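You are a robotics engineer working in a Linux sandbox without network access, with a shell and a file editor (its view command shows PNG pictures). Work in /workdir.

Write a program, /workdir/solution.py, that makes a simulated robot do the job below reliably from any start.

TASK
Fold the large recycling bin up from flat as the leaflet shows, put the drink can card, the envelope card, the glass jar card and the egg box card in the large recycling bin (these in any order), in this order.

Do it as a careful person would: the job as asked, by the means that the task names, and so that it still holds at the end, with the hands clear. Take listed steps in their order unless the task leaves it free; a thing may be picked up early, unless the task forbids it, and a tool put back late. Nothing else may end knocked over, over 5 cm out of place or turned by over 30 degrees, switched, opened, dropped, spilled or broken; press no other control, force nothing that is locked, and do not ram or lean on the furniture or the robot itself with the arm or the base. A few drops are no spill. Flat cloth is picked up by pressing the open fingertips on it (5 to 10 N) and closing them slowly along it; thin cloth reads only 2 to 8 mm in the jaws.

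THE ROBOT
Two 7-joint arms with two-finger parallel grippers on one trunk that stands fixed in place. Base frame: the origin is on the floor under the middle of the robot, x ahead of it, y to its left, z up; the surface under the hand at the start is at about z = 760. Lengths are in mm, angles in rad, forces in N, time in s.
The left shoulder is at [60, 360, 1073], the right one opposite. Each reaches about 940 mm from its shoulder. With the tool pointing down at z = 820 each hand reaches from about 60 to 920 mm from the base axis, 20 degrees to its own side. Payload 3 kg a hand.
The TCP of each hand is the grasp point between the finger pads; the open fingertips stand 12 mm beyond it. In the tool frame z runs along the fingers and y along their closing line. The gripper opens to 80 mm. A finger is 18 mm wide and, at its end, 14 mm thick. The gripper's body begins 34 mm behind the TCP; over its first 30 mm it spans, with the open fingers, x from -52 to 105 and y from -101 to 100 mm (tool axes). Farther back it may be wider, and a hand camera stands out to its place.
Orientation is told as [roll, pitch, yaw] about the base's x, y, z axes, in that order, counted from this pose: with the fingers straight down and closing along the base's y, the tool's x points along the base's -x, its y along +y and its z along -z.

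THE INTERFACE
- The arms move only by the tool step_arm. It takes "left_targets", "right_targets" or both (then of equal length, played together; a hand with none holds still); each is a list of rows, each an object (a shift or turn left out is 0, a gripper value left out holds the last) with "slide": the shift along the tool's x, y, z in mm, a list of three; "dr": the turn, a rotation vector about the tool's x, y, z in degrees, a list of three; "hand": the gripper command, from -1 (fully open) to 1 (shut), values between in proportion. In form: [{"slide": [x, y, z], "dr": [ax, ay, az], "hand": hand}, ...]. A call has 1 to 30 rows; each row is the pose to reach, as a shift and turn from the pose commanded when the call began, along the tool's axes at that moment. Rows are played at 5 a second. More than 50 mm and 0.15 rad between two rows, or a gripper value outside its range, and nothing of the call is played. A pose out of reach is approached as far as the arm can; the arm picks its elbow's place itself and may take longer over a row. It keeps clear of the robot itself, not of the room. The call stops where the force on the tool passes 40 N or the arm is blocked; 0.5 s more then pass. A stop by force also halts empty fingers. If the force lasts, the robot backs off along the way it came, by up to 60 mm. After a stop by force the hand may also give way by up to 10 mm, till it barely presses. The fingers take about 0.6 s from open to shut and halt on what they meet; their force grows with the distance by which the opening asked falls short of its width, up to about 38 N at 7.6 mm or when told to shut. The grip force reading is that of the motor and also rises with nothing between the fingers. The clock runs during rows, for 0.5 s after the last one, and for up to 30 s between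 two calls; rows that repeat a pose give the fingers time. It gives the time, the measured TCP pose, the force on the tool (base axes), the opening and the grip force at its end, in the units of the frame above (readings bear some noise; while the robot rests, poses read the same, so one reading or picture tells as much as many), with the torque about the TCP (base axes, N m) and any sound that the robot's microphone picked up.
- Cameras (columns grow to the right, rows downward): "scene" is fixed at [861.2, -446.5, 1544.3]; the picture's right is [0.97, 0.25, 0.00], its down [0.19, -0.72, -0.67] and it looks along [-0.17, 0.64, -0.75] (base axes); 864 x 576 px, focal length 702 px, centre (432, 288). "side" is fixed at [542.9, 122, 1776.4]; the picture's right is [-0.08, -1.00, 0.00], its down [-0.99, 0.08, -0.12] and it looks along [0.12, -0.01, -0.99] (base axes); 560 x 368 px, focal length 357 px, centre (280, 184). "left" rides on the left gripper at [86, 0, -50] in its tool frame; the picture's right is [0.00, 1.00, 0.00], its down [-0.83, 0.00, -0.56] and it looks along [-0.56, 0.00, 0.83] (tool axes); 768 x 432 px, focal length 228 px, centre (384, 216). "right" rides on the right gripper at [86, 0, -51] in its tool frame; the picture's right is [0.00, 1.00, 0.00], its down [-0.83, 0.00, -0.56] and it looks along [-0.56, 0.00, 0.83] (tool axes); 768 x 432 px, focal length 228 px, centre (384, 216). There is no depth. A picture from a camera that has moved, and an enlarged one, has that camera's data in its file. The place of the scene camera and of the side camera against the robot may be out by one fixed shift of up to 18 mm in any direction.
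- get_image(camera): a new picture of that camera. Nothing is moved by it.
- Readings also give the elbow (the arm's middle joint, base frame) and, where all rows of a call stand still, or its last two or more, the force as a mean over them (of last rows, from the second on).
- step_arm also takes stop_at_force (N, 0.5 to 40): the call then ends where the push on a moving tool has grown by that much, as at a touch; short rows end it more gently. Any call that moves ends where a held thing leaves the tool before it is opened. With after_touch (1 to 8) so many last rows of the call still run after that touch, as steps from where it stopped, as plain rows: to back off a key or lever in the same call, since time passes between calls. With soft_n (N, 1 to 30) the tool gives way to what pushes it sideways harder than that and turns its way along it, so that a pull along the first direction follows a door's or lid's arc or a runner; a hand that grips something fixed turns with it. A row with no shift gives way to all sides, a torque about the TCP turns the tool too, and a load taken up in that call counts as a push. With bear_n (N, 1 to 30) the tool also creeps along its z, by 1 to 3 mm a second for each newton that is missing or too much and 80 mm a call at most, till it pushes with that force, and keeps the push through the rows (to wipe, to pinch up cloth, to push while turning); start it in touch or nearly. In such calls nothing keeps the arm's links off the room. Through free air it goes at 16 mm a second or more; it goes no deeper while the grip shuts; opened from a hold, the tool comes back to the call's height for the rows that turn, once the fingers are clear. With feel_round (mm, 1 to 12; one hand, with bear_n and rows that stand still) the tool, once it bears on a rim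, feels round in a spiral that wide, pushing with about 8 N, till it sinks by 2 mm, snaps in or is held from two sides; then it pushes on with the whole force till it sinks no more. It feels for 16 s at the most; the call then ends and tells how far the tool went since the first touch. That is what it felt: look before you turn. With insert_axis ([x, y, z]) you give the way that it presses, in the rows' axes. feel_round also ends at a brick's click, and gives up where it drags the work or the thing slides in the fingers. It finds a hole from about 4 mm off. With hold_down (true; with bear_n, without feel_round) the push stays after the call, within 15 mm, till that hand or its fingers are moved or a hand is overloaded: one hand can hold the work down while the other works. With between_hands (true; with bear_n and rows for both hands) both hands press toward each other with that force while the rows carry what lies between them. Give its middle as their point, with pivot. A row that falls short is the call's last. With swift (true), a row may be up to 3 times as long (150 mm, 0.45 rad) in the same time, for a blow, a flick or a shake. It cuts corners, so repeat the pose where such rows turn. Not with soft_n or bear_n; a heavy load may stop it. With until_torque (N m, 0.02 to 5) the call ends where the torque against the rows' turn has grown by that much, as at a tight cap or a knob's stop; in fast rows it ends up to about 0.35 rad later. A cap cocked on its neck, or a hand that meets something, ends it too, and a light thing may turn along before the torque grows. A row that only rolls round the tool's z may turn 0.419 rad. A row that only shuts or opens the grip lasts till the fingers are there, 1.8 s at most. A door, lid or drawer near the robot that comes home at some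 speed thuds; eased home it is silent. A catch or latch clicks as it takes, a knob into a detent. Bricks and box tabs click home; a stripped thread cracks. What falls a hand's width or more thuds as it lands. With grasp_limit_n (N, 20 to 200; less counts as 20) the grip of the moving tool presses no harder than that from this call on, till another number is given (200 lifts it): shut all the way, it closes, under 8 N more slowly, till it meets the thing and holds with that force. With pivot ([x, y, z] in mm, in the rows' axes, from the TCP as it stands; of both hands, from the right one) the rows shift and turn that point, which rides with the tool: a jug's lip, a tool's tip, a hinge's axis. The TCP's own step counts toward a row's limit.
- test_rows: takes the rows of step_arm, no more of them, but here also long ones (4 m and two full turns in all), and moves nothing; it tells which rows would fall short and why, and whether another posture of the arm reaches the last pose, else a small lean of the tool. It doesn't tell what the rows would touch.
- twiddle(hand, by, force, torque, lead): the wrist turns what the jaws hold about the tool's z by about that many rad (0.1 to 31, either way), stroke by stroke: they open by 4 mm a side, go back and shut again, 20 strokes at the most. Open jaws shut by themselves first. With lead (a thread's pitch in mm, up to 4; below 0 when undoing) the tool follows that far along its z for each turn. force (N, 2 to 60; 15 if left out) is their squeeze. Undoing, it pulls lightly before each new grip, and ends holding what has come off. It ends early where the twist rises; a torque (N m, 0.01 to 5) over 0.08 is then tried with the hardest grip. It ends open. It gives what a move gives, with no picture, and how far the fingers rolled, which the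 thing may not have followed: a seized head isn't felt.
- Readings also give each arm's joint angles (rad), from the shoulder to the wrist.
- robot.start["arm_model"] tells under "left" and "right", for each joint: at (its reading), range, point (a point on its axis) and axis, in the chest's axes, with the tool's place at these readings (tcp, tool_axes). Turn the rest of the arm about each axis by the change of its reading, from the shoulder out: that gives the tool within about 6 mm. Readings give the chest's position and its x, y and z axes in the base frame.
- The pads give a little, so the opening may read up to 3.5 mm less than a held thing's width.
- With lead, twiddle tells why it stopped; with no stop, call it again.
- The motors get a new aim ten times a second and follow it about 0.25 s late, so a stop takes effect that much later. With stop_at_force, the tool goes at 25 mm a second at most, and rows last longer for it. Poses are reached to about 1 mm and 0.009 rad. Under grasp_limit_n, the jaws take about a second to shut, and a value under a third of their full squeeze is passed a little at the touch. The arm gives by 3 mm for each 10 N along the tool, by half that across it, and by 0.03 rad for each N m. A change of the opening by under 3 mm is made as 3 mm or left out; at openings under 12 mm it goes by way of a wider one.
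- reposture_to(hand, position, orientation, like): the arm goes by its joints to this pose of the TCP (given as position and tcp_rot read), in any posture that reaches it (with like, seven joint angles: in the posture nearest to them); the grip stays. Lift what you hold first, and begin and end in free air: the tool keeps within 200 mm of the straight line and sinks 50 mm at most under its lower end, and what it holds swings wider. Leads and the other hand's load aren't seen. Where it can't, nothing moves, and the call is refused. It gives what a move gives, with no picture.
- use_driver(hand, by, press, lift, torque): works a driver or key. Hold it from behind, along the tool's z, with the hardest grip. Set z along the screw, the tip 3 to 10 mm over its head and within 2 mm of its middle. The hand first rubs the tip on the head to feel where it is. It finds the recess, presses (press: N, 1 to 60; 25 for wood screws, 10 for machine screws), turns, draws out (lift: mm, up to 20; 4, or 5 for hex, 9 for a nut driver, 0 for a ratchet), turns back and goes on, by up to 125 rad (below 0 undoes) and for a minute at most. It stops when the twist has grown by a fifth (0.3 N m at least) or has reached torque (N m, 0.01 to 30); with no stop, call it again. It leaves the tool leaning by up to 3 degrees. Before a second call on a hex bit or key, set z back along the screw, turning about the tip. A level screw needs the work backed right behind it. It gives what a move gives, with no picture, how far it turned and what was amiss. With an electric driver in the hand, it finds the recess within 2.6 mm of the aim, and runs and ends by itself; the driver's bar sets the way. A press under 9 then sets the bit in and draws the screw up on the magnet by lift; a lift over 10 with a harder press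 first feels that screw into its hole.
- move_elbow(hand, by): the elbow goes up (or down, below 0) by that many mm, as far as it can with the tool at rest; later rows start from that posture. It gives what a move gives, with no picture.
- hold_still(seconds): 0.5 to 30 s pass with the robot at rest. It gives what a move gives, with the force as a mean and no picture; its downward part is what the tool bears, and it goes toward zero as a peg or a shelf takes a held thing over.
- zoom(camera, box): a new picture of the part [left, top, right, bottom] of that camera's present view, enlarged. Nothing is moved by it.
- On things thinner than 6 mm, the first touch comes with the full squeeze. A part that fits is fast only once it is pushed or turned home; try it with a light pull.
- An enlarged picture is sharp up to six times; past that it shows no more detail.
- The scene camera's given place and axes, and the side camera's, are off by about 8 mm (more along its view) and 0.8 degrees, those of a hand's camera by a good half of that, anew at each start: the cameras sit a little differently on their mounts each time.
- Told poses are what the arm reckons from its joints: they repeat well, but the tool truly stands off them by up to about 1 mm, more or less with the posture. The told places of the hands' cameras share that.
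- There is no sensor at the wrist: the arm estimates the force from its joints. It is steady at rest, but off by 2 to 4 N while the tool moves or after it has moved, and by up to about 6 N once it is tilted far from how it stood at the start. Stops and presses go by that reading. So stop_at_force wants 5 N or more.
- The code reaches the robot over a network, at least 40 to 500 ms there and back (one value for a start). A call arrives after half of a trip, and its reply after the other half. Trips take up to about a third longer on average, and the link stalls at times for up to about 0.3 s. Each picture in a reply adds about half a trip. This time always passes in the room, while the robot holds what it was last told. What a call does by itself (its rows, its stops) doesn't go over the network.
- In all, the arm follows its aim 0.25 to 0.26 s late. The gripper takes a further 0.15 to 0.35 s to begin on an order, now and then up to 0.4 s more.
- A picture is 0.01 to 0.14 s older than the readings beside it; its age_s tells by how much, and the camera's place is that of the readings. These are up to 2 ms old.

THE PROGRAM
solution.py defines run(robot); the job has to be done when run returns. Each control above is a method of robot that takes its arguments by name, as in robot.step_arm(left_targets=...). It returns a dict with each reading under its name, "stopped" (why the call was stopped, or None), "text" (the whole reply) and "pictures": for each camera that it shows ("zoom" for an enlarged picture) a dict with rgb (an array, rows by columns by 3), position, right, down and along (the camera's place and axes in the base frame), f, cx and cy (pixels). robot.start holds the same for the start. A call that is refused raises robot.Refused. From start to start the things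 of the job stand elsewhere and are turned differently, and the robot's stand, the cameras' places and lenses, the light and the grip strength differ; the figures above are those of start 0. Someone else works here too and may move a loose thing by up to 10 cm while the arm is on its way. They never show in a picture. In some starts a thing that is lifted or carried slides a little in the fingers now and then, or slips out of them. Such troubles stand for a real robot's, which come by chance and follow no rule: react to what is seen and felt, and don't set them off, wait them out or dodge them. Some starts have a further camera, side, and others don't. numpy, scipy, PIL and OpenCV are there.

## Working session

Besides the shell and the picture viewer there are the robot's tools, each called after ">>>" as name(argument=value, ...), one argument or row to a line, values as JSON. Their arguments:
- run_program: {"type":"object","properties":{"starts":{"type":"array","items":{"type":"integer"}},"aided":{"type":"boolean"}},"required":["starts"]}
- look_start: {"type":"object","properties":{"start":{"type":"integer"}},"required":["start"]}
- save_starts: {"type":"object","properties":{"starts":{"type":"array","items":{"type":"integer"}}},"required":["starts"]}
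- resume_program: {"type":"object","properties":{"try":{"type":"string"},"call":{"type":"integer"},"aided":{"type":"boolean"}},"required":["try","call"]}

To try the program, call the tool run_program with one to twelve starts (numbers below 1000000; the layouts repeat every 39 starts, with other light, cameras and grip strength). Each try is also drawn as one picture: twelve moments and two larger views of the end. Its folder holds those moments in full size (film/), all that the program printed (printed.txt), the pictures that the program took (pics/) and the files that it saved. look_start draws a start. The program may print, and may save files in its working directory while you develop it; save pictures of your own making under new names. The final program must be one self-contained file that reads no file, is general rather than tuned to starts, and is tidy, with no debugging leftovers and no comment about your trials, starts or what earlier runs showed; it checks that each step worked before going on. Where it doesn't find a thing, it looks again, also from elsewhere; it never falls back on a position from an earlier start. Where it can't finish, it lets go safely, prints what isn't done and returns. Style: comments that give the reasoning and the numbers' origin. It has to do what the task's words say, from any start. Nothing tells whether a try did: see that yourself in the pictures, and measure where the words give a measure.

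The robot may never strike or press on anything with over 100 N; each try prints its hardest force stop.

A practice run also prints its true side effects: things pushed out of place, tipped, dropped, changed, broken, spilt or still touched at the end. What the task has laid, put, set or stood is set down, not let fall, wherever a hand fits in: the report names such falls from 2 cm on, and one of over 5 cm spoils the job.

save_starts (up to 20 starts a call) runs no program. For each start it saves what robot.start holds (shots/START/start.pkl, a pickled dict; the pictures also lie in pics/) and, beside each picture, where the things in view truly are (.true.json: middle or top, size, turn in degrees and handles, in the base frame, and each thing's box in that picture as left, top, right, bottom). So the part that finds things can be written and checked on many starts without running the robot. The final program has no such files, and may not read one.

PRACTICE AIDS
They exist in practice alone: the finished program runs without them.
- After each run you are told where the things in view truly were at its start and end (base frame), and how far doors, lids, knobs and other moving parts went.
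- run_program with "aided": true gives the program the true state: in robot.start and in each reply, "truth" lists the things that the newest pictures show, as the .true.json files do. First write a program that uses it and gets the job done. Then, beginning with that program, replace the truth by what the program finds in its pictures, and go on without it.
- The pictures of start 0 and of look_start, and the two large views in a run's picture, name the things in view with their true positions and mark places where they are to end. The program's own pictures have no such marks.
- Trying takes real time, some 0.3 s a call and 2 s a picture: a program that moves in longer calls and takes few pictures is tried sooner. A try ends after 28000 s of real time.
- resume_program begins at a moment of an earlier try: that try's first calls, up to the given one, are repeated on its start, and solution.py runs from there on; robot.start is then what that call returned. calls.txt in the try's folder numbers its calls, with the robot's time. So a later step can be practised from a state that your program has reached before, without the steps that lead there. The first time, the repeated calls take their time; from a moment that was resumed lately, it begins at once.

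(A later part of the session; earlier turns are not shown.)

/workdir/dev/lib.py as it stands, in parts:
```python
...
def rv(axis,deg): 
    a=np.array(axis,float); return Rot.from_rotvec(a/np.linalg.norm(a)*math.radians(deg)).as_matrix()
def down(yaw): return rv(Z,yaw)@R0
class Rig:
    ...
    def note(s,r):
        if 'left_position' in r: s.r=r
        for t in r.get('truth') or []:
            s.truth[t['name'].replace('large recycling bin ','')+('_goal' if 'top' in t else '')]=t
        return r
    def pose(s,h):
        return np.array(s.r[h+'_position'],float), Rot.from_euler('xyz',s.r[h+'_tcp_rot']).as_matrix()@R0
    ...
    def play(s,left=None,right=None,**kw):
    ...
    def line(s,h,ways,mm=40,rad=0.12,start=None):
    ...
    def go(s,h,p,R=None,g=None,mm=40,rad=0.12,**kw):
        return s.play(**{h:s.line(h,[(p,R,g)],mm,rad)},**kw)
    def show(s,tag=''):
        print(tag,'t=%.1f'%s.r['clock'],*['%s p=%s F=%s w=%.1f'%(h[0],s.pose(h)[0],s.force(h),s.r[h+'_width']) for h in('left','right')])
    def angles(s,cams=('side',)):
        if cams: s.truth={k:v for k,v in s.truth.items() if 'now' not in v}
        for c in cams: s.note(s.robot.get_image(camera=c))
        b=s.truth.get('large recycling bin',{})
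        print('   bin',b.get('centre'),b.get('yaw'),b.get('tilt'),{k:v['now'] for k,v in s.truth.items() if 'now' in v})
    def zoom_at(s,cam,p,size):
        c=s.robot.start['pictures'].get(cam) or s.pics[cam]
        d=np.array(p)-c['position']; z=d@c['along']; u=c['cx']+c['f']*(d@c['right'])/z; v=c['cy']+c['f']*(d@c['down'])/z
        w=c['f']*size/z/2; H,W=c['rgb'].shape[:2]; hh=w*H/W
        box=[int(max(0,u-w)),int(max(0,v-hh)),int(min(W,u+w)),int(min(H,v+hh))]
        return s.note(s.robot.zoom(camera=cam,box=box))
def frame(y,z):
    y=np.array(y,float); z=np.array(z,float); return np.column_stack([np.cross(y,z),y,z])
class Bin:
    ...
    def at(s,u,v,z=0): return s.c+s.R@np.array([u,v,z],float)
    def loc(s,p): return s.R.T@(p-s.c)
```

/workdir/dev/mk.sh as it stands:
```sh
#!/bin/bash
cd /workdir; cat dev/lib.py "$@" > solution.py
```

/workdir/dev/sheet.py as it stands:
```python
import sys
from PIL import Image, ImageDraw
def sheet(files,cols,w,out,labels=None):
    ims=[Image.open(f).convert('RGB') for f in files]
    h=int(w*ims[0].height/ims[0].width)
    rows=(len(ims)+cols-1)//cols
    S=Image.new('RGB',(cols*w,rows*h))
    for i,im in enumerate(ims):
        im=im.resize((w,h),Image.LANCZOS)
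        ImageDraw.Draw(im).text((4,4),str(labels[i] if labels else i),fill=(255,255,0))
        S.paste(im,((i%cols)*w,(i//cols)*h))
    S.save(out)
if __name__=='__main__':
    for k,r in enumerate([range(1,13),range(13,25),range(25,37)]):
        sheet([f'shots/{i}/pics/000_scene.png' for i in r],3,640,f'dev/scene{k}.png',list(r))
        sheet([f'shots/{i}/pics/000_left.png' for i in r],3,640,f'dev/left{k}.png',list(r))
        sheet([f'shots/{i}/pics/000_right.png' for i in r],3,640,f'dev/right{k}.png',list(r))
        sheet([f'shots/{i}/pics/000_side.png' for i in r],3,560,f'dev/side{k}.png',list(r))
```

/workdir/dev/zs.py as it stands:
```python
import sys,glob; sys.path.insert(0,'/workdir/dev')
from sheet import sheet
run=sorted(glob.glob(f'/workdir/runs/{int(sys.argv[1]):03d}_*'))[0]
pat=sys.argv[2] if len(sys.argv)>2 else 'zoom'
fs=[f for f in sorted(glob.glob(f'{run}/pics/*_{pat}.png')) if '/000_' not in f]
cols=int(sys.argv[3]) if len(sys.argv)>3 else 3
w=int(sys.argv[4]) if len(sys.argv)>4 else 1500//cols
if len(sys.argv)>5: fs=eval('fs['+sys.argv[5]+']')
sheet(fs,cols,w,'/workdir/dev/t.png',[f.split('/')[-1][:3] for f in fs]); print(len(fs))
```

>>> run_program(
  starts=[12],
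  aided=true,
)

```text
start 12: the program ran to its end; ended at 24 s after 18 calls; force stops 0; side effects: none; picture: runs/007_start12/film.png
truly, at the start (base frame, mm): large recycling bin middle [719.0, 66.0, 761.0], turned 86.0 degrees; drink can card middle [648.0, -216.0, 786.0], turned -61.0 degrees; large recycling bin top [715.0, 66.0, 762.0], turned 86.0 degrees; envelope card middle [694.0, -296.0, 786.0], turned -61.0 degrees; glass jar card middle [708.0, -209.0, 786.0], turned -61.0 degrees; egg box card middle [754.0, -289.0, 786.0], turned -61.0 degrees; sweet wrapper card middle [716.0, -336.0, 786.0], turned -61.0 degrees; large recycling bin right back ear middle [648.0, 166.0, 761.0], turned to -0.0 degrees (shut 90.0, open 0.0); tea bag card middle [671.0, -256.0, 786.0], turned -61.0 degrees; large recycling bin right outer wall middle [726.0, 170.0, 761.0], turned to 0.0 degrees (shut 90.0, open 0.0); large recycling bin back wall middle [640.0, 71.0, 761.0], turned to -0.0 degrees (shut 90.0, open 0.0); large recycling bin right wall top middle [728.0, 201.0, 761.0], turned to -0.0 degrees (shut 90.0, open 0.0); large recycling bin right inner wall middle [730.0, 231.0, 761.0], turned to -0.0 degrees (shut 90.0, open 0.0); glue tube card middle [731.0, -249.0, 786.0], turned -61.0 degrees; card holder middle [707.0, -262.0, 769.0], turned -61.0 degrees; large recycling bin right front ear middle [803.0, 156.0, 761.0], turned to -0.0 degrees (shut 90.0, open 0.0)
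truly, at the end (base frame, mm): large recycling bin middle [723.0, 65.0, 761.0], turned 87.0 degrees; drink can card middle [648.0, -216.0, 786.0], turned -61.0 degrees; large recycling bin top [719.0, 65.0, 762.0], turned 87.0 degrees; envelope card middle [694.0, -296.0, 786.0], turned -61.0 degrees; glass jar card middle [708.0, -209.0, 786.0], turned -61.0 degrees; egg box card middle [754.0, -289.0, 786.0], turned -61.0 degrees; large recycling bin back wall middle [643.0, 70.0, 761.0], turned to 0.3 degrees (shut 90.0, open 0.0); large recycling bin right back ear middle [651.0, 165.0, 761.0], turned to 0.2 degrees (shut 90.0, open 0.0); large recycling bin left back ear middle [639.0, -26.0, 761.0], turned to 0.3 degrees (shut 90.0, open 0.0); large recycling bin right outer wall middle [729.0, 169.0, 761.0], turned to 0.0 degrees (shut 90.0, open 0.0); large recycling bin left outer wall middle [717.0, -39.0, 761.0], turned to 0.2 degrees (shut 90.0, open 0.0); large recycling bin front wall middle [802.0, 60.0, 761.0], turned to 0.1 degrees (shut 90.0, open 0.0); large recycling bin right wall top middle [731.0, 200.0, 761.0], turned to -0.0 degrees (shut 90.0, open 0.0); large recycling bin left wall top middle [715.0, -70.0, 761.0], turned to -0.0 degrees (shut 90.0, open 0.0); large recycling bin right front ear middle [806.0, 156.0, 761.0], turned to 0.1 degrees (shut 90.0, open 0.0); large recycling bin left front ear middle [795.0, -35.0, 761.0], turned to 0.2 degrees (shut 90.0, open 0.0)
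truly, parts that move: large recycling bin right back ear turns from 90 (shut) to 0 (open) degrees: -0 at the start, -0 to 0.2 on the way, 0.2 at the end; large recycling bin right outer wall turns from 90 (shut) to 0 (open) degrees: 0 at the start, 0 to 0.2 on the way, 0 at the end; large recycling bin back wall turns from 90 (shut) to 0 (open) degrees: -0 at the start, -0 to 0.3 on the way, 0.3 at the end; large recycling bin right wall top turns from 90 (shut) to 0 (open) degrees: -0 at the start, -0 to -0 on the way, -0 at the end; large recycling bin right inner wall turns from 90 (shut) to 0 (open) degrees: -0 at the start, -0 to -0 on the way, -0 at the end; large recycling bin right front ear turns from 90 (shut) to 0 (open) degrees: -0 at the start, -0 to 0.1 on the way, 0.1 at the end; large recycling bin left back ear turns from 90 (shut) to 0 (open) degrees: 0 at the start, 0 to 0.3 on the way, 0.3 at the end; large recycling bin left outer wall turns from 90 (shut) to 0 (open) degrees: 0 at the start, 0 to 0.3 on the way, 0.2 at the end
0.4 l p=[651.6  70.  775.7] F=[-1.8  0.1  8.8] w=72.4 r p=[ 580.7 -381.6 1079.1] F=[-0.7  0.8  1.8] w=80.1
0.0 [0.0, -0.29, 0.01] [0.019, 0.011, 1.508]
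   bin [721.0, 65.0, 761.0] 87.0 0 {'right back ear': 0.1, 'right outer wall': 0.1, 'back wall': 0.0, 'right wall top': -0.0, 'right inner wall': -0.0, 'right front ear': 0.0, 'left back ear': 0.1, 'left outer wall': 0.1, 'front wall': 0.0, 'left wall top': -0.0, 'left front ear': 0.0}
tilt 3 t=12.6 l p=[653.7  70.1 777. ] F=[-3.9  0.6 11.4] w=68.9 r p=[ 580.6 -381.5 1079.3] F=[-0.5  0.7  2.1] w=80.1
0.0 [0.21, -0.5, -0.03] [0.066, 0.009, 1.508]
   bin [721.0, 65.0, 761.0] 87.0 0 {'right back ear': 0.1, 'right outer wall': 0.1, 'back wall': 0.1, 'right wall top': -0.0, 'right inner wall': -0.0, 'right front ear': 0.0, 'left back ear': 0.1, 'left outer wall': 0.1, 'front wall': 0.1, 'left wall top': -0.0, 'left front ear': 0.0}
tilt 5 t=15.6 l p=[656.7  69.5 780.5] F=[-3.1  2.4 14.3] w=67.5 r p=[ 580.6 -381.5 1079.3] F=[-0.5  0.6  2.3] w=80.1
0.0 [0.0, -0.46, 0.05] [0.155, 0.004, 1.508]
   bin [722.0, 65.0, 761.0] 87.0 0 {'right back ear': 0.2, 'right outer wall': 0.2, 'back wall': 0.1, 'right wall top': -0.0, 'right inner wall': -0.0, 'right front ear': 0.0, 'left back ear': 0.1, 'left outer wall': 0.0, 'front wall': 0.1, 'left wall top': -0.0, 'left front ear': 0.0}
tilt 10 t=17.8 l p=[662.8  68.9 786.9] F=[-4.5  1.9 14.7] w=61.4 r p=[ 580.6 -381.5 1079.3] F=[-0.9  0.2  2. ] w=80.1
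0.1 [0.02, -0.35, -0.11] [0.33, 0.004, 1.508]
   bin [721.0, 65.0, 761.0] 87.0 0 {'right back ear': 0.2, 'right outer wall': 0.1, 'back wall': 0.1, 'right wall top': -0.0, 'right inner wall': -0.0, 'right front ear': 0.0, 'left back ear': 0.1, 'left outer wall': 0.0, 'front wall': 0.1, 'left wall top': -0.0, 'left front ear': 0.0}
tilt 10 t=19.9 l p=[670.6  68.2 791.6] F=[-5.2  2.6 17.6] w=54.9 r p=[ 580.5 -381.6 1079.3] F=[-0.2  1.2  2.8] w=80.1
0.0 [-0.05, -0.22, 0.05] [0.506, 0.0, 1.508]
   bin [721.0, 65.0, 761.0] 87.0 0 {'right back ear': 0.2, 'right outer wall': 0.0, 'back wall': 0.1, 'right wall top': -0.0, 'right inner wall': -0.0, 'right front ear': 0.0, 'left back ear': 0.2, 'left outer wall': 0.2, 'front wall': 0.1, 'left wall top': -0.0, 'left front ear': 0.1}
   bin [723.0, 65.0, 761.0] 87.0 0 {'back wall': 0.3, 'right back ear': 0.2, 'left back ear': 0.3, 'right outer wall': 0.0, 'left outer wall': 0.2, 'front wall': 0.1, 'right wall top': -0.0, 'left wall top': -0.0, 'right front ear': 0.1, 'left front ear': 0.2}
```

```bash
cd /workdir; cut -c1-200 runs/007*/printed.txt; python3 dev/zs.py 7 zoom 3
```

```text
above t=3.3 l p=[648.9  71.3 820.3] F=[ 0.3 -0.6 -0.1] w=80.1 r p=[ 581.  -381.4 1079.1] F=[-0.5  1.1  1.5] w=80.1
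bear t=6.2 l p=[650.5  70.4 774. ] F=[-1.1  1.4  9.5] w=79.7 r p=[ 580.8 -381.4 1079.2] F=[-0.6  0.8  1.8] w=80.1
[0.18, -0.16, 0.23] [-0.014, 0.003, 1.506]
closed t=8.3 l p=[650.7  70.2 774.1] F=[-2.1 -0.3 10.6] w=73.8 r p=[ 580.7 -381.5 1079.2] F=[-0.8  0.9  1.7] w=80.1
5.1 [0.26, -0.22, 0.15]
   bin [721.0, 65.0, 761.0] 87.0 0 {'right back ear': 0.1, 'right outer wall': 0.1, 'back wall': 0.0, 'right wall top': -0.0, 'right inner wall': -0.0, 'right front ear': 0.0, 'left back ear': 0.1, 'l
tilt 2 t=10.4 l p=[651.6  70.  775.7] F=[-1.8  0.1  8.8] w=72.4 r p=[ 580.7 -381.6 1079.1] F=[-0.7  0.8  1.8] w=80.1
0.0 [0.0, -0.29, 0.01] [0.019, 0.011, 1.508]
   bin [721.0, 65.0, 761.0] 87.0 0 {'right back ear': 0.1, 'right outer wall': 0.1, 'back wall': 0.0, 'right wall top': -0.0, 'right inner wall': -0.0, 'right front ear': 0.0, 'left back ear': 0.1, 'l
tilt 3 t=12.6 l p=[653.7  70.1 777. ] F=[-3.9  0.6 11.4] w=68.9 r p=[ 580.6 -381.5 1079.3] F=[-0.5  0.7  2.1] w=80.1
0.0 [0.21, -0.5, -0.03] [0.066, 0.009, 1.508]
   bin [721.0, 65.0, 761.0] 87.0 0 {'right back ear': 0.1, 'right outer wall': 0.1, 'back wall': 0.1, 'right wall top': -0.0, 'right inner wall': -0.0, 'right front ear': 0.0, 'left back ear': 0.1, 'l
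tilt 5 t=15.6 l p=[656.7  69.5 780.5] F=[-3.1  2.4 14.3] w=67.5 r p=[ 580.6 -381.5 1079.3] F=[-0.5  0.6  2.3] w=80.1
0.0 [0.0, -0.46, 0.05] [0.155, 0.004, 1.508]
   bin [722.0, 65.0, 761.0] 87.0 0 {'right back ear': 0.2, 'right outer wall': 0.2, 'back wall': 0.1, 'right wall top': -0.0, 'right inner wall': -0.0, 'right front ear': 0.0, 'left back ear': 0.1, 'l
tilt 10 t=17.8 l p=[662.8  68.9 786.9] F=[-4.5  1.9 14.7] w=61.4 r p=[ 580.6 -381.5 1079.3] F=[-0.9  0.2  2. ] w=80.1
0.1 [0.02, -0.35, -0.11] [0.33, 0.004, 1.508]
   bin [721.0, 65.0, 761.0] 87.0 0 {'right back ear': 0.2, 'right outer wall': 0.1, 'back wall': 0.1, 'right wall top': -0.0, 'right inner wall': -0.0, 'right front ear': 0.0, 'left back ear': 0.1, 'l
tilt 10 t=19.9 l p=[670.6  68.2 791.6] F=[-5.2  2.6 17.6] w=54.9 r p=[ 580.5 -381.6 1079.3] F=[-0.2  1.2  2.8] w=80.1
0.0 [-0.05, -0.22, 0.05] [0.506, 0.0, 1.508]
   bin [721.0, 65.0, 761.0] 87.0 0 {'right back ear': 0.2, 'right outer wall': 0.0, 'back wall': 0.1, 'right wall top': -0.0, 'right inner wall': -0.0, 'right front ear': 0.0, 'left back ear': 0.2, 'l
   bin [723.0, 65.0, 761.0] 87.0 0 {'back wall': 0.3, 'right back ear': 0.2, 'left back ear': 0.3, 'right outer wall': 0.0, 'left outer wall': 0.2, 'front wall': 0.1, 'right wall top': -0.0, 'left wal
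6
```

View /workdir/dev/t.png

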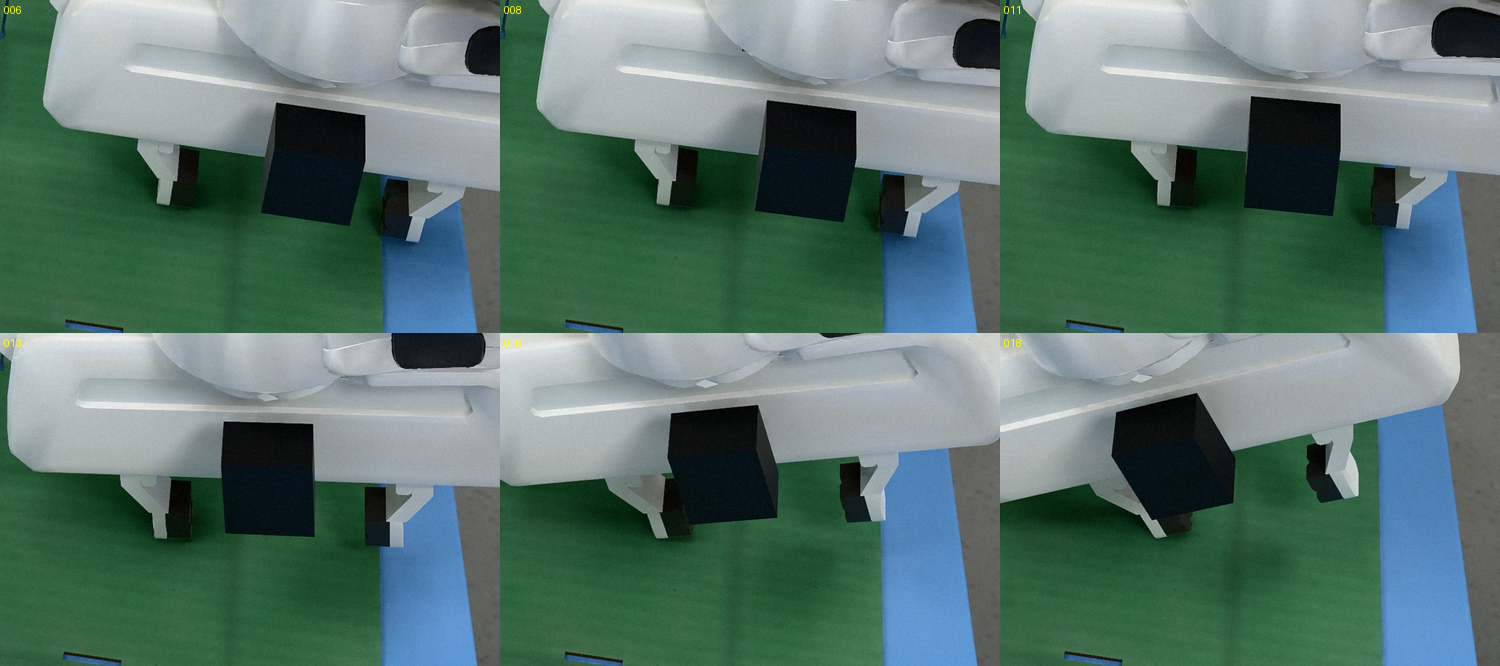

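```bash
cd /workdir; cat > dev/topdown.py <<'E'
import pickle,numpy as np,cv2,json,glob
def proj(c,P):
    d=P-c['position']; z=d@c['along']
    return c['cx']+c['f']*(d@c['right'])/z, c['cy']+c['f']*(d@c['down'])/z
def top(c,x0=300,x1=1100,y0=-500,y1=600,s=2,z=761):
    X,Y=np.meshgrid(np.arange(x1,x0,-s),np.arange(y1,y0,-s),indexing='ij')
    u,v=proj(c,np.stack([X,Y,X*0+z],-1))
    return cv2.remap(c['rgb'],u.astype('f4'),v.astype('f4'),cv2.INTER_LINEAR)
if __name__=='__main__':
    T=[]
    for i in range(39):
        s=pickle.load(open(f'shots/{i}/start.pkl','rb'))
        im=top(s['pictures']['side'],s=3).copy()
        for x in range(400,1100,100): cv2.line(im,(0,(1100-x)//3),(10,(1100-x)//3),(255,255,0),1)
        cv2.line(im,(200,250),(200,267),(255,255,0),1)
        cv2.putText(im,str(i),(14,20),0,0.6,(255,0,0),2); T.append(im)
        # edge
        c=s['pictures']['left']; t=top(c,x0=300,x1=700,y0=350,y1=600,s=1,z=760).astype(int)
        b=((t[...,2]-t[...,0])>35).mean(1); k=np.nonzero(b>0.4)[0]
        print(i,700-k.max() if len(k) else None,end='; ')
    T.append(T[0]*0)
    for k in range(2):
        cv2.imwrite(f'dev/top{k}.png',np.vstack([np.hstack(T[20*k+5*r:20*k+5*r+5]) for r in range(4)])[...,::-1])
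E
python3 dev/topdown.py
```

```text
0 426; 1 426; 2 474; 3 479; 4 503; 5 569; 6 573; 7 442; 8 511; 9 433; 10 532; 11 453; 12 586; 13 429; 14 517; 15 525; 16 559; 17 463; 18 568; 19 524; 20 483; 21 383; 22 514; 23 447; 24 488; 25 519; 26 422; 27 384; 28 479; 29 417; 30 528; 31 481; 32 525; 33 531; 34 436; 35 516; 36 436; 37 385; 38 380; 
```

View /workdir/dev/top0.png

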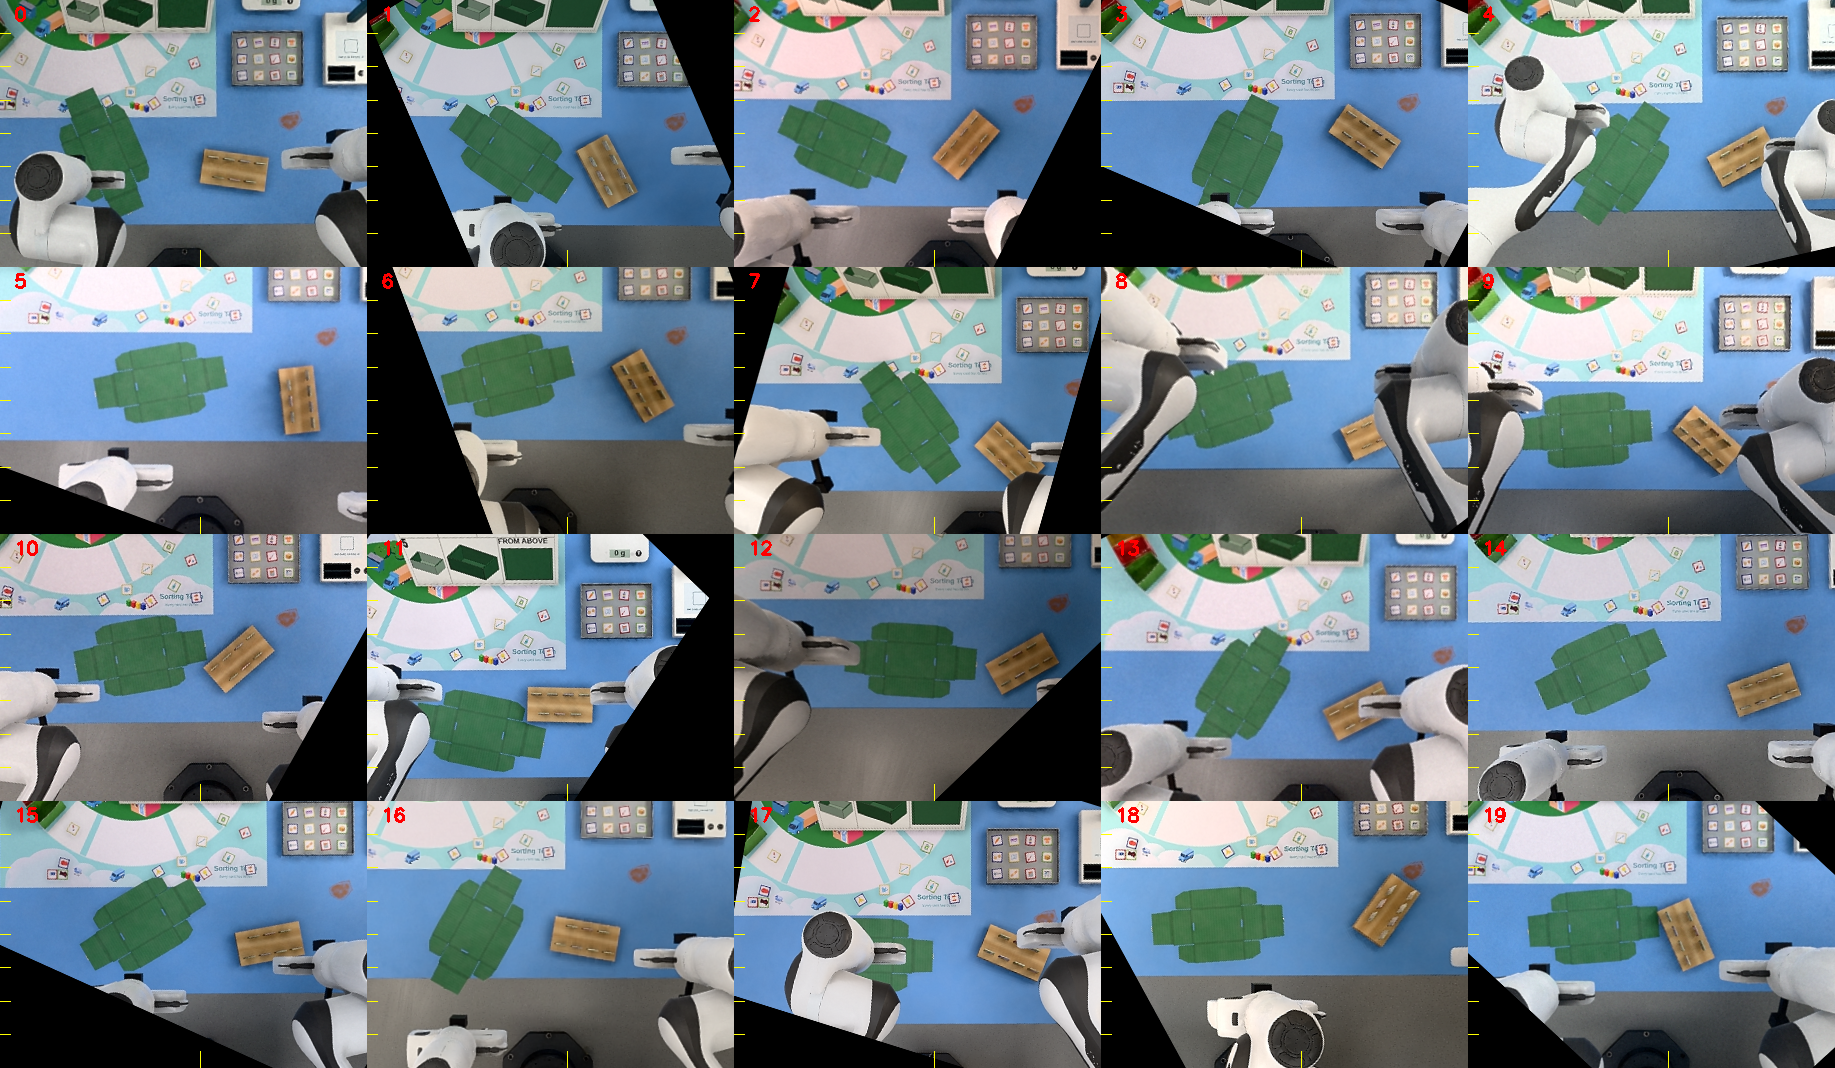

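View /workdir/dev/top1.png

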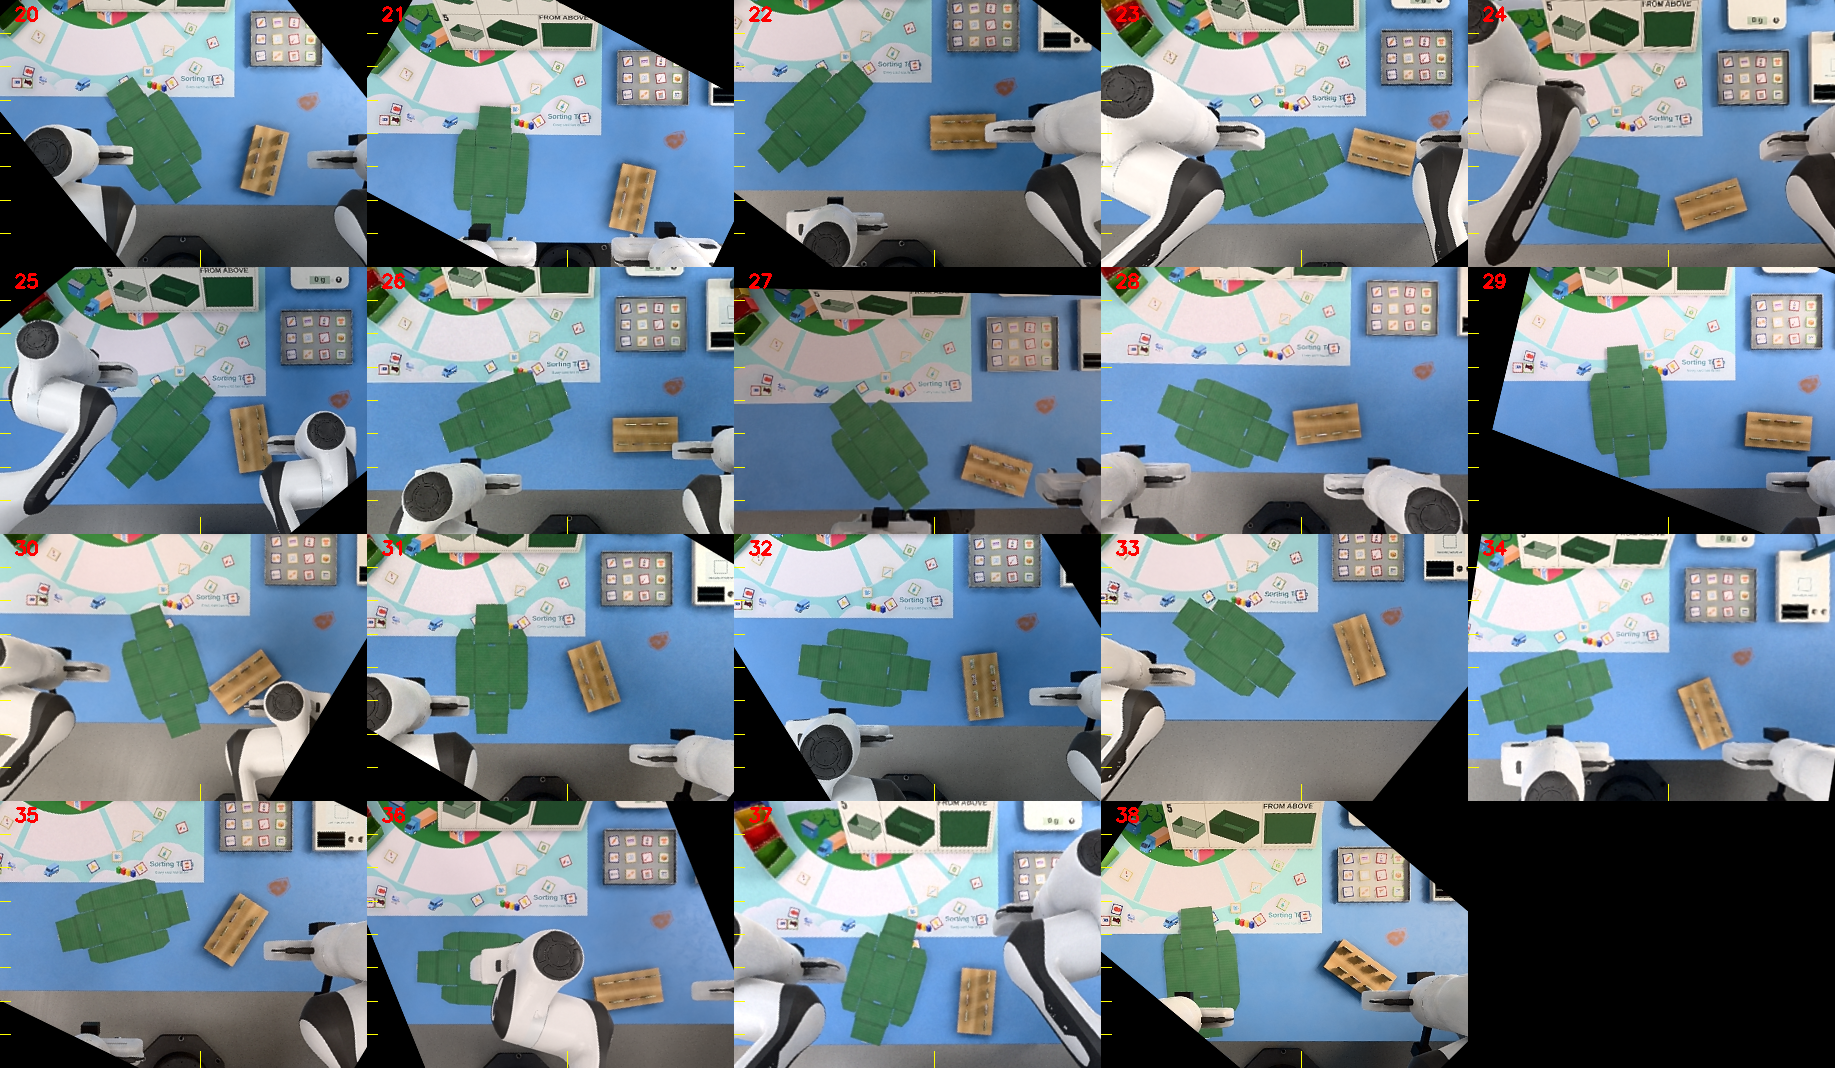

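```bash
cd /workdir; cat >> dev/lib.py <<'E'
def getbin(g,cams=('scene',)):
    g.angles(cams)
    b=g.truth['large recycling bin']
    return Bin(b['centre'],b['yaw'])
def arc(p,R,piv,ax,degs,w=None):
    return [(piv+rv(ax,a)@(p-piv),rv(ax,a)@R,w) for a in degs]
def steps(a0,a1,d):
    return np.linspace(a0,a1,max(1,math.ceil(abs(a1-a0)/d))+1)[1:]
E
cat > dev/e4.py <<'E'
def run(robot):
    g=Rig(robot); B=Bin((719,66),86)
    h='left'
    R=frame(B.u,-Z)
    g.go(h,B.at(0,0,60),R,80)
    g.go(h,B.at(0,0,17),R,80)
    p,Q=g.pose(h)
    g.play(left=[(p,R,80)]*5,bear_n=8); g.show('bear')
    p,Q=g.pose(h)
    g.play(left=g.line(h,[(np.array([650,120,p[2]]),down(0))],mm=10),bear_n=8); g.show('dragged')
    p,Q=g.pose(h); g.go(h,p+Z*80)
    B=getbin(g)
    if B.v[0]>0: B=Bin(B.c,np.degrees(np.arctan2(-B.u[1],-B.u[0])))
    n=B.v; ax=np.cross(n,Z)
    g.go(h,B.at(0,200,150),frame(n,-Z),30)
    RH=frame(-Z,-n)
    g.go(h,B.at(0,160,1),RH,30); g.show('horizontal'); print(g.r['left_joint angles'])
    g.go(h,B.at(0,102,1),RH,30,mm=20)
    g.play(left=[(B.at(0,102,1),RH,0)]*2); g.show('grasp'); print(g.r['left_torque'],g.r['left_gripper_force'])
    piv=B.at(0,51,1); P=B.at(0,102,1)
    a0=0
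    for a1 in (10,20,45,70,90):
        g.play(left=arc(P,RH,piv,ax,steps(a0,a1,5))); a0=a1
        g.show('fold %d'%a1); print(g.r['left_torque'],g.r['left_joint angles'])
        g.zoom_at('scene',B.at(0,70,20),300)
        g.angles([])
    for a1 in (90,105,120):
        g.play(left=arc(P,RH,piv,ax,steps(a0,a1,5),0)); a0=a1
        g.show('fold %d'%a1); print(g.r['left_torque'])
        g.angles(['scene'])
        p,Q=g.pose(h); g.play(left=[(p,Q,70)]*4); g.show('open'); print(g.r['left_torque'])
        g.zoom_at('scene',B.at(0,70,20),300)
        g.angles([])
        g.note(robot.hold_still(seconds=10)); g.angles(['scene'])
        g.play(left=[(p,Q,0)]*4)
    p,Q=g.pose(h); g.play(left=[(p,Q,70)]*4)
    g.go(h,p+Z*100)
    g.angles(['scene'])
E
dev/mk.sh dev/e4.py
cat > dev/last.sh <<'E'
#!/bin/bash
cd /workdir; d=$(ls -d runs/* | sort -V | tail -1); echo $d; cut -c1-${1:-260} $d/printed.txt
E
chmod +x dev/last.sh
python3 - <<'E'
import re
s=open('/workdir/dev/lib.py').read()
s=s.replace("{k:v['now'] for k,v in s.truth.items() if 'now' in v}","' '.join('%s=%.0f'%(''.join(w[0] for w in k.split()),v['now']) for k,v in sorted(s.truth.items()) if 'now' in v)")
open('/workdir/dev/lib.py','w').write(s)
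E
dev/mk.sh dev/e4.py
```

```text
(no output)
```

>>> run_program(
  starts=[12],
  aided=true,
)

```text
start 12: the program crashed; ended at 19 s after 10 calls; force stops 0; side effects: none; picture: runs/008_start12/film.png
truly, at the start (base frame, mm): large recycling bin middle [719.0, 66.0, 761.0], turned 86.0 degrees; drink can card middle [648.0, -216.0, 786.0], turned -61.0 degrees; large recycling bin top [715.0, 66.0, 762.0], turned 86.0 degrees; envelope card middle [694.0, -296.0, 786.0], turned -61.0 degrees; glass jar card middle [708.0, -209.0, 786.0], turned -61.0 degrees; egg box card middle [754.0, -289.0, 786.0], turned -61.0 degrees; sweet wrapper card middle [716.0, -336.0, 786.0], turned -61.0 degrees; large recycling bin right back ear middle [648.0, 166.0, 761.0], turned to -0.0 degrees (shut 90.0, open 0.0); tea bag card middle [671.0, -256.0, 786.0], turned -61.0 degrees; large recycling bin right outer wall middle [726.0, 170.0, 761.0], turned to 0.0 degrees (shut 90.0, open 0.0); large recycling bin back wall middle [640.0, 71.0, 761.0], turned to -0.0 degrees (shut 90.0, open 0.0); large recycling bin right wall top middle [728.0, 201.0, 761.0], turned to -0.0 degrees (shut 90.0, open 0.0); large recycling bin right inner wall middle [730.0, 231.0, 761.0], turned to -0.0 degrees (shut 90.0, open 0.0); glue tube card middle [731.0, -249.0, 786.0], turned -61.0 degrees; card holder middle [707.0, -262.0, 769.0], turned -61.0 degrees; large recycling bin right front ear middle [803.0, 156.0, 761.0], turned to -0.0 degrees (shut 90.0, open 0.0)
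truly, at the end (base frame, mm): large recycling bin middle [672.0, 101.0, 761.0], turned 89.0 degrees; drink can card middle [648.0, -216.0, 786.0], turned -61.0 degrees; large recycling bin top [668.0, 101.0, 762.0], turned 89.0 degrees; envelope card middle [694.0, -296.0, 786.0], turned -61.0 degrees; glass jar card middle [708.0, -209.0, 786.0], turned -61.0 degrees; egg box card middle [754.0, -289.0, 786.0], turned -61.0 degrees; large recycling bin back wall middle [592.0, 102.0, 761.0], turned to 0.2 degrees (shut 90.0, open 0.0); large recycling bin left back ear middle [592.0, 6.0, 761.0], turned to 0.4 degrees (shut 90.0, open 0.0); large recycling bin right back ear middle [595.0, 197.0, 761.0], turned to 0.2 degrees (shut 90.0, open 0.0); large recycling bin left outer wall middle [670.0, -4.0, 761.0], turned to 0.0 degrees (shut 90.0, open 0.0); large recycling bin right outer wall middle [673.0, 205.0, 761.0], turned to 0.0 degrees (shut 90.0, open 0.0); large recycling bin left wall top middle [669.0, -35.0, 761.0], turned to -0.0 degrees (shut 90.0, open 0.0); large recycling bin right wall top middle [674.0, 236.0, 761.0], turned to 0.0 degrees (shut 90.0, open 0.0); large recycling bin left inner wall middle [669.0, -65.0, 761.0], turned to -0.0 degrees (shut 90.0, open 0.0); large recycling bin right inner wall middle [674.0, 266.0, 761.0], turned to 0.0 degrees (shut 90.0, open 0.0); large recycling bin front wall middle [751.0, 99.0, 761.0], turned to 0.0 degrees (shut 90.0, open 0.0)
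truly, parts that move: large recycling bin right back ear turns from 90 (shut) to 0 (open) degrees: -0 at the start, -0 to 0.2 on the way, 0.2 at the end; large recycling bin right outer wall turns from 90 (shut) to 0 (open) degrees: 0 at the start, 0 to 0 on the way, 0 at the end; large recycling bin back wall turns from 90 (shut) to 0 (open) degrees: -0 at the start, -0 to 0.2 on the way, 0.2 at the end; large recycling bin right wall top turns from 90 (shut) to 0 (open) degrees: -0 at the start, -0 to -0 on the way, 0 at the end; large recycling bin right inner wall turns from 90 (shut) to 0 (open) degrees: -0 at the start, -0 to -0 on the way, 0 at the end; large recycling bin right front ear turns from 90 (shut) to 0 (open) degrees: -0 at the start, -0 to 0.3 on the way, 0.3 at the end; large recycling bin front wall turns from 90 (shut) to 0 (open) degrees: -0 at the start, -0 to -0 on the way, 0 at the end; large recycling bin left outer wall turns from 90 (shut) to 0 (open) degrees: 0 at the start, 0 to 0 on the way, 0 at the end
bear t=5.6 l p=[720.2  65.8 774.6] F=[-0.2 -0.5  7.4] w=80.1 r p=[ 580.9 -381.3 1079. ] F=[-0.7  0.4  2.4] w=80.1
dragged t=8.1 l p=[650.7 118.6 774.9] F=[ 3.3 -2.1  7.3] w=79.9 r p=[ 580.8 -381.4 1079. ] F=[-0.7  0.6  2.2] w=80.1
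   bin [672.0, 101.0, 761.0] 89.0 0 bw=0 fw=0 lbe=0 lfe=0 low=0 rbe=0 rfe=0 riw=0 row=0 rwt=0
horizontal t=18.0 l p=[500.4 101.7 799.8] F=[-1.2 -2.6 -3.2] w=30.1 r p=[ 580.9 -381.1 1078.9] F=[0.  1.3 1.1] w=80.1
[2.227, 1.712, -1.04, 2.215, 2.88, 0.136, 0.672]
Traceback (most recent call last):
  File "solution.py", line 97, in run
    g.play(left=[(B.at(0,102,1),RH,0)]*2); g.show('grasp'); print(g.r['left_torque'],g.r['left_gripper_force'])
    ~~~~~~^^^^^^^^^^^^^^^^^^^^^^^^^^^^^^^
  File "solution.py", line 37, in play
    r=s.note(s.robot.step_arm(**a,**kw))
             ~~~~~~~~~~~~~~~~^^^^^^^^^^
Refused: row 1 steps farther than a row can; nothing moved
```

```bash
cd /workdir; dev/last.sh; python3 dev/zs.py 8 zoom 3
```

```text
runs/008_start12
bear t=5.6 l p=[720.2  65.8 774.6] F=[-0.2 -0.5  7.4] w=80.1 r p=[ 580.9 -381.3 1079. ] F=[-0.7  0.4  2.4] w=80.1
dragged t=8.1 l p=[650.7 118.6 774.9] F=[ 3.3 -2.1  7.3] w=79.9 r p=[ 580.8 -381.4 1079. ] F=[-0.7  0.6  2.2] w=80.1
   bin [672.0, 101.0, 761.0] 89.0 0 bw=0 fw=0 lbe=0 lfe=0 low=0 rbe=0 rfe=0 riw=0 row=0 rwt=0
horizontal t=18.0 l p=[500.4 101.7 799.8] F=[-1.2 -2.6 -3.2] w=30.1 r p=[ 580.9 -381.1 1078.9] F=[0.  1.3 1.1] w=80.1
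[2.227, 1.712, -1.04, 2.215, 2.88, 0.136, 0.672]
Traceback (most recent call last):
  File "solution.py", line 97, in run
    g.play(left=[(B.at(0,102,1),RH,0)]*2); g.show('grasp'); print(g.r['left_torque'],g.r['left_gripper_force'])
    ~~~~~~^^^^^^^^^^^^^^^^^^^^^^^^^^^^^^^
  File "solution.py", line 37, in play
    r=s.note(s.robot.step_arm(**a,**kw))
             ~~~~~~~~~~~~~~~~^^^^^^^^^^
Refused: row 1 steps farther than a row can; nothing movedTraceback (most recent call last):
  File "/workdir/dev/zs.py", line 9, in <module>
    sheet(fs,cols,w,'/workdir/dev/t.png',[f.split('/')[-1][:3] for f in fs]); print(len(fs))
    ~~~~~^^^^^^^^^^^^^^^^^^^^^^^^^^^^^^^^^^^^^^^^^^^^^^^^^^^^^^^^^^^^^^^^^^^
  File "/workdir/dev/sheet.py", line 5, in sheet
    h=int(w*ims[0].height/ims[0].width)
            ~~~^^^
IndexError: list index out of range
```

View /workdir/dev/t.png

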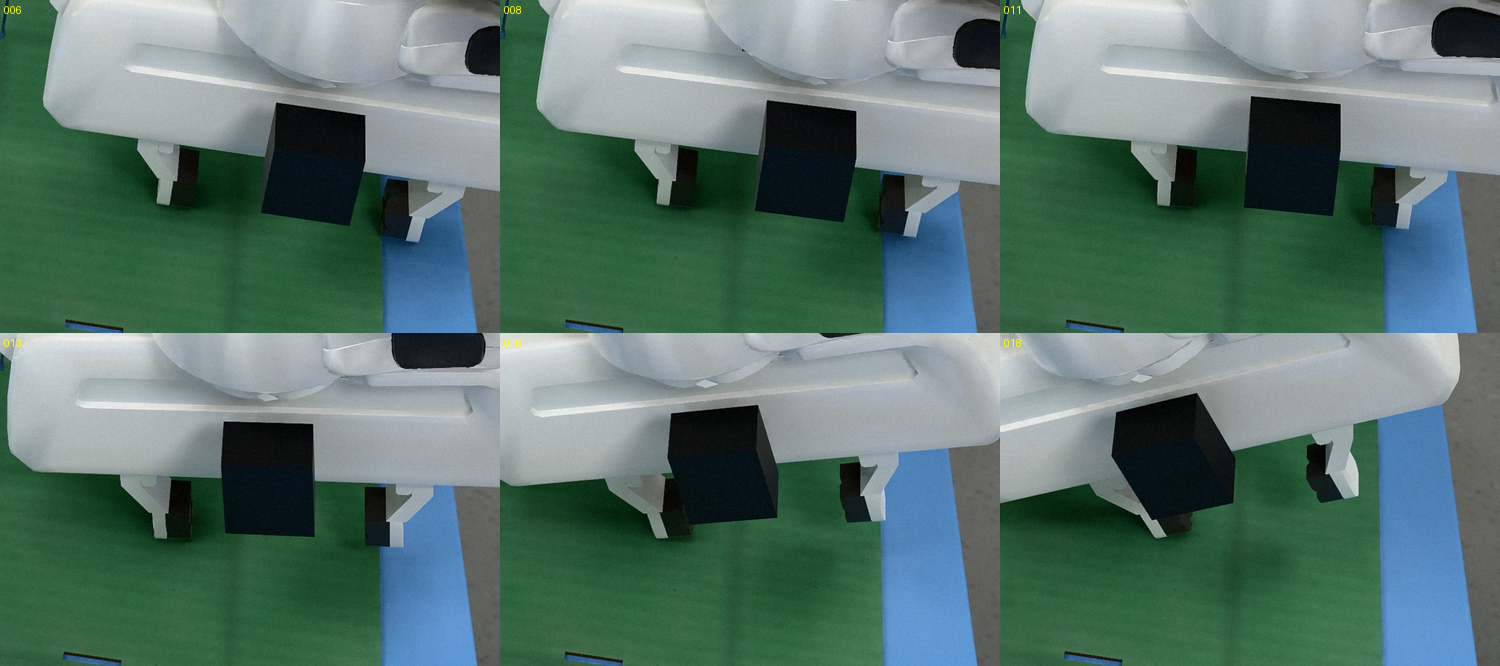

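```bash
cd /workdir; cat > dev/e5.py <<'E'
def pinch(g,h,B,n,N,tilt0,seq,tag):
    R=frame(n,-Z); ax=np.cross(n,Z)
    R=rv(ax,tilt0)@R
    c=B.c+n*73
    g.go(h,c+Z*40,R,80)
    g.go(h,c+Z*17,R,80)
    g.play(**{h:[(c+Z*17,R,80)]*4},bear_n=N); g.show(tag+' bear'); print('   ',B.loc(g.pose(h)[0]),g.r[h+'_tcp_rot'])
    p,Q=g.pose(h)
    g.play(**{h:[(p,Q,71)]*4}); g.show('closed'); print('   ',g.r[h+'_gripper_force'])
    w=71
    p,Q=g.pose(h)
    piv=p+Q@np.array([0,-w/2-14,12])
    ways=[]
    for a,w2,sl in seq:
        Dk=rv(ax,a)
        ways.append((piv+Dk@Q@np.array([0,w/2+14,-12])-n*sl,Dk@Q,w2))
    g.play(**{h:ways}); g.show('tilted'); print('   ',g.r[h+'_gripper_force'],g.r[h+'_tcp_rot'])
    g.zoom_at('scene',B.at(0,70,20),200)
    g.angles([])
    up=g.truth['back wall']['now']
    p,Q=g.pose(h); g.go(h,p+Z*3,Q); g.go(h,p+Z*3+n*5,Q,80); g.go(h,p+Z*60+n*20,R)
    g.angles(['scene'])
    return up
def run(robot):
    g=Rig(robot); B=Bin((719,66),86)
    h='left'
    for tag,N,t0,seq in (('V1',20,0.6,[(0,68,0),(0.5,65,0),(2,62,0),(4,59,0),(6,56,0),(8,53,0),(10,50,0)]),
                      ('V2',15,0.3,[(max(0,k-2)*1.0,71,3*k) for k in range(1,13)]),
                      ('V3',25,0.6,[(0,71,0),(0,50,0),(0,50,0),(5,50,0),(10,50,0)])):
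        if pinch(g,h,B,B.v,N,t0,seq,tag)>8: break
        B=getbin(g,[])
E
dev/mk.sh dev/e5.py
```

```text
(no output)
```

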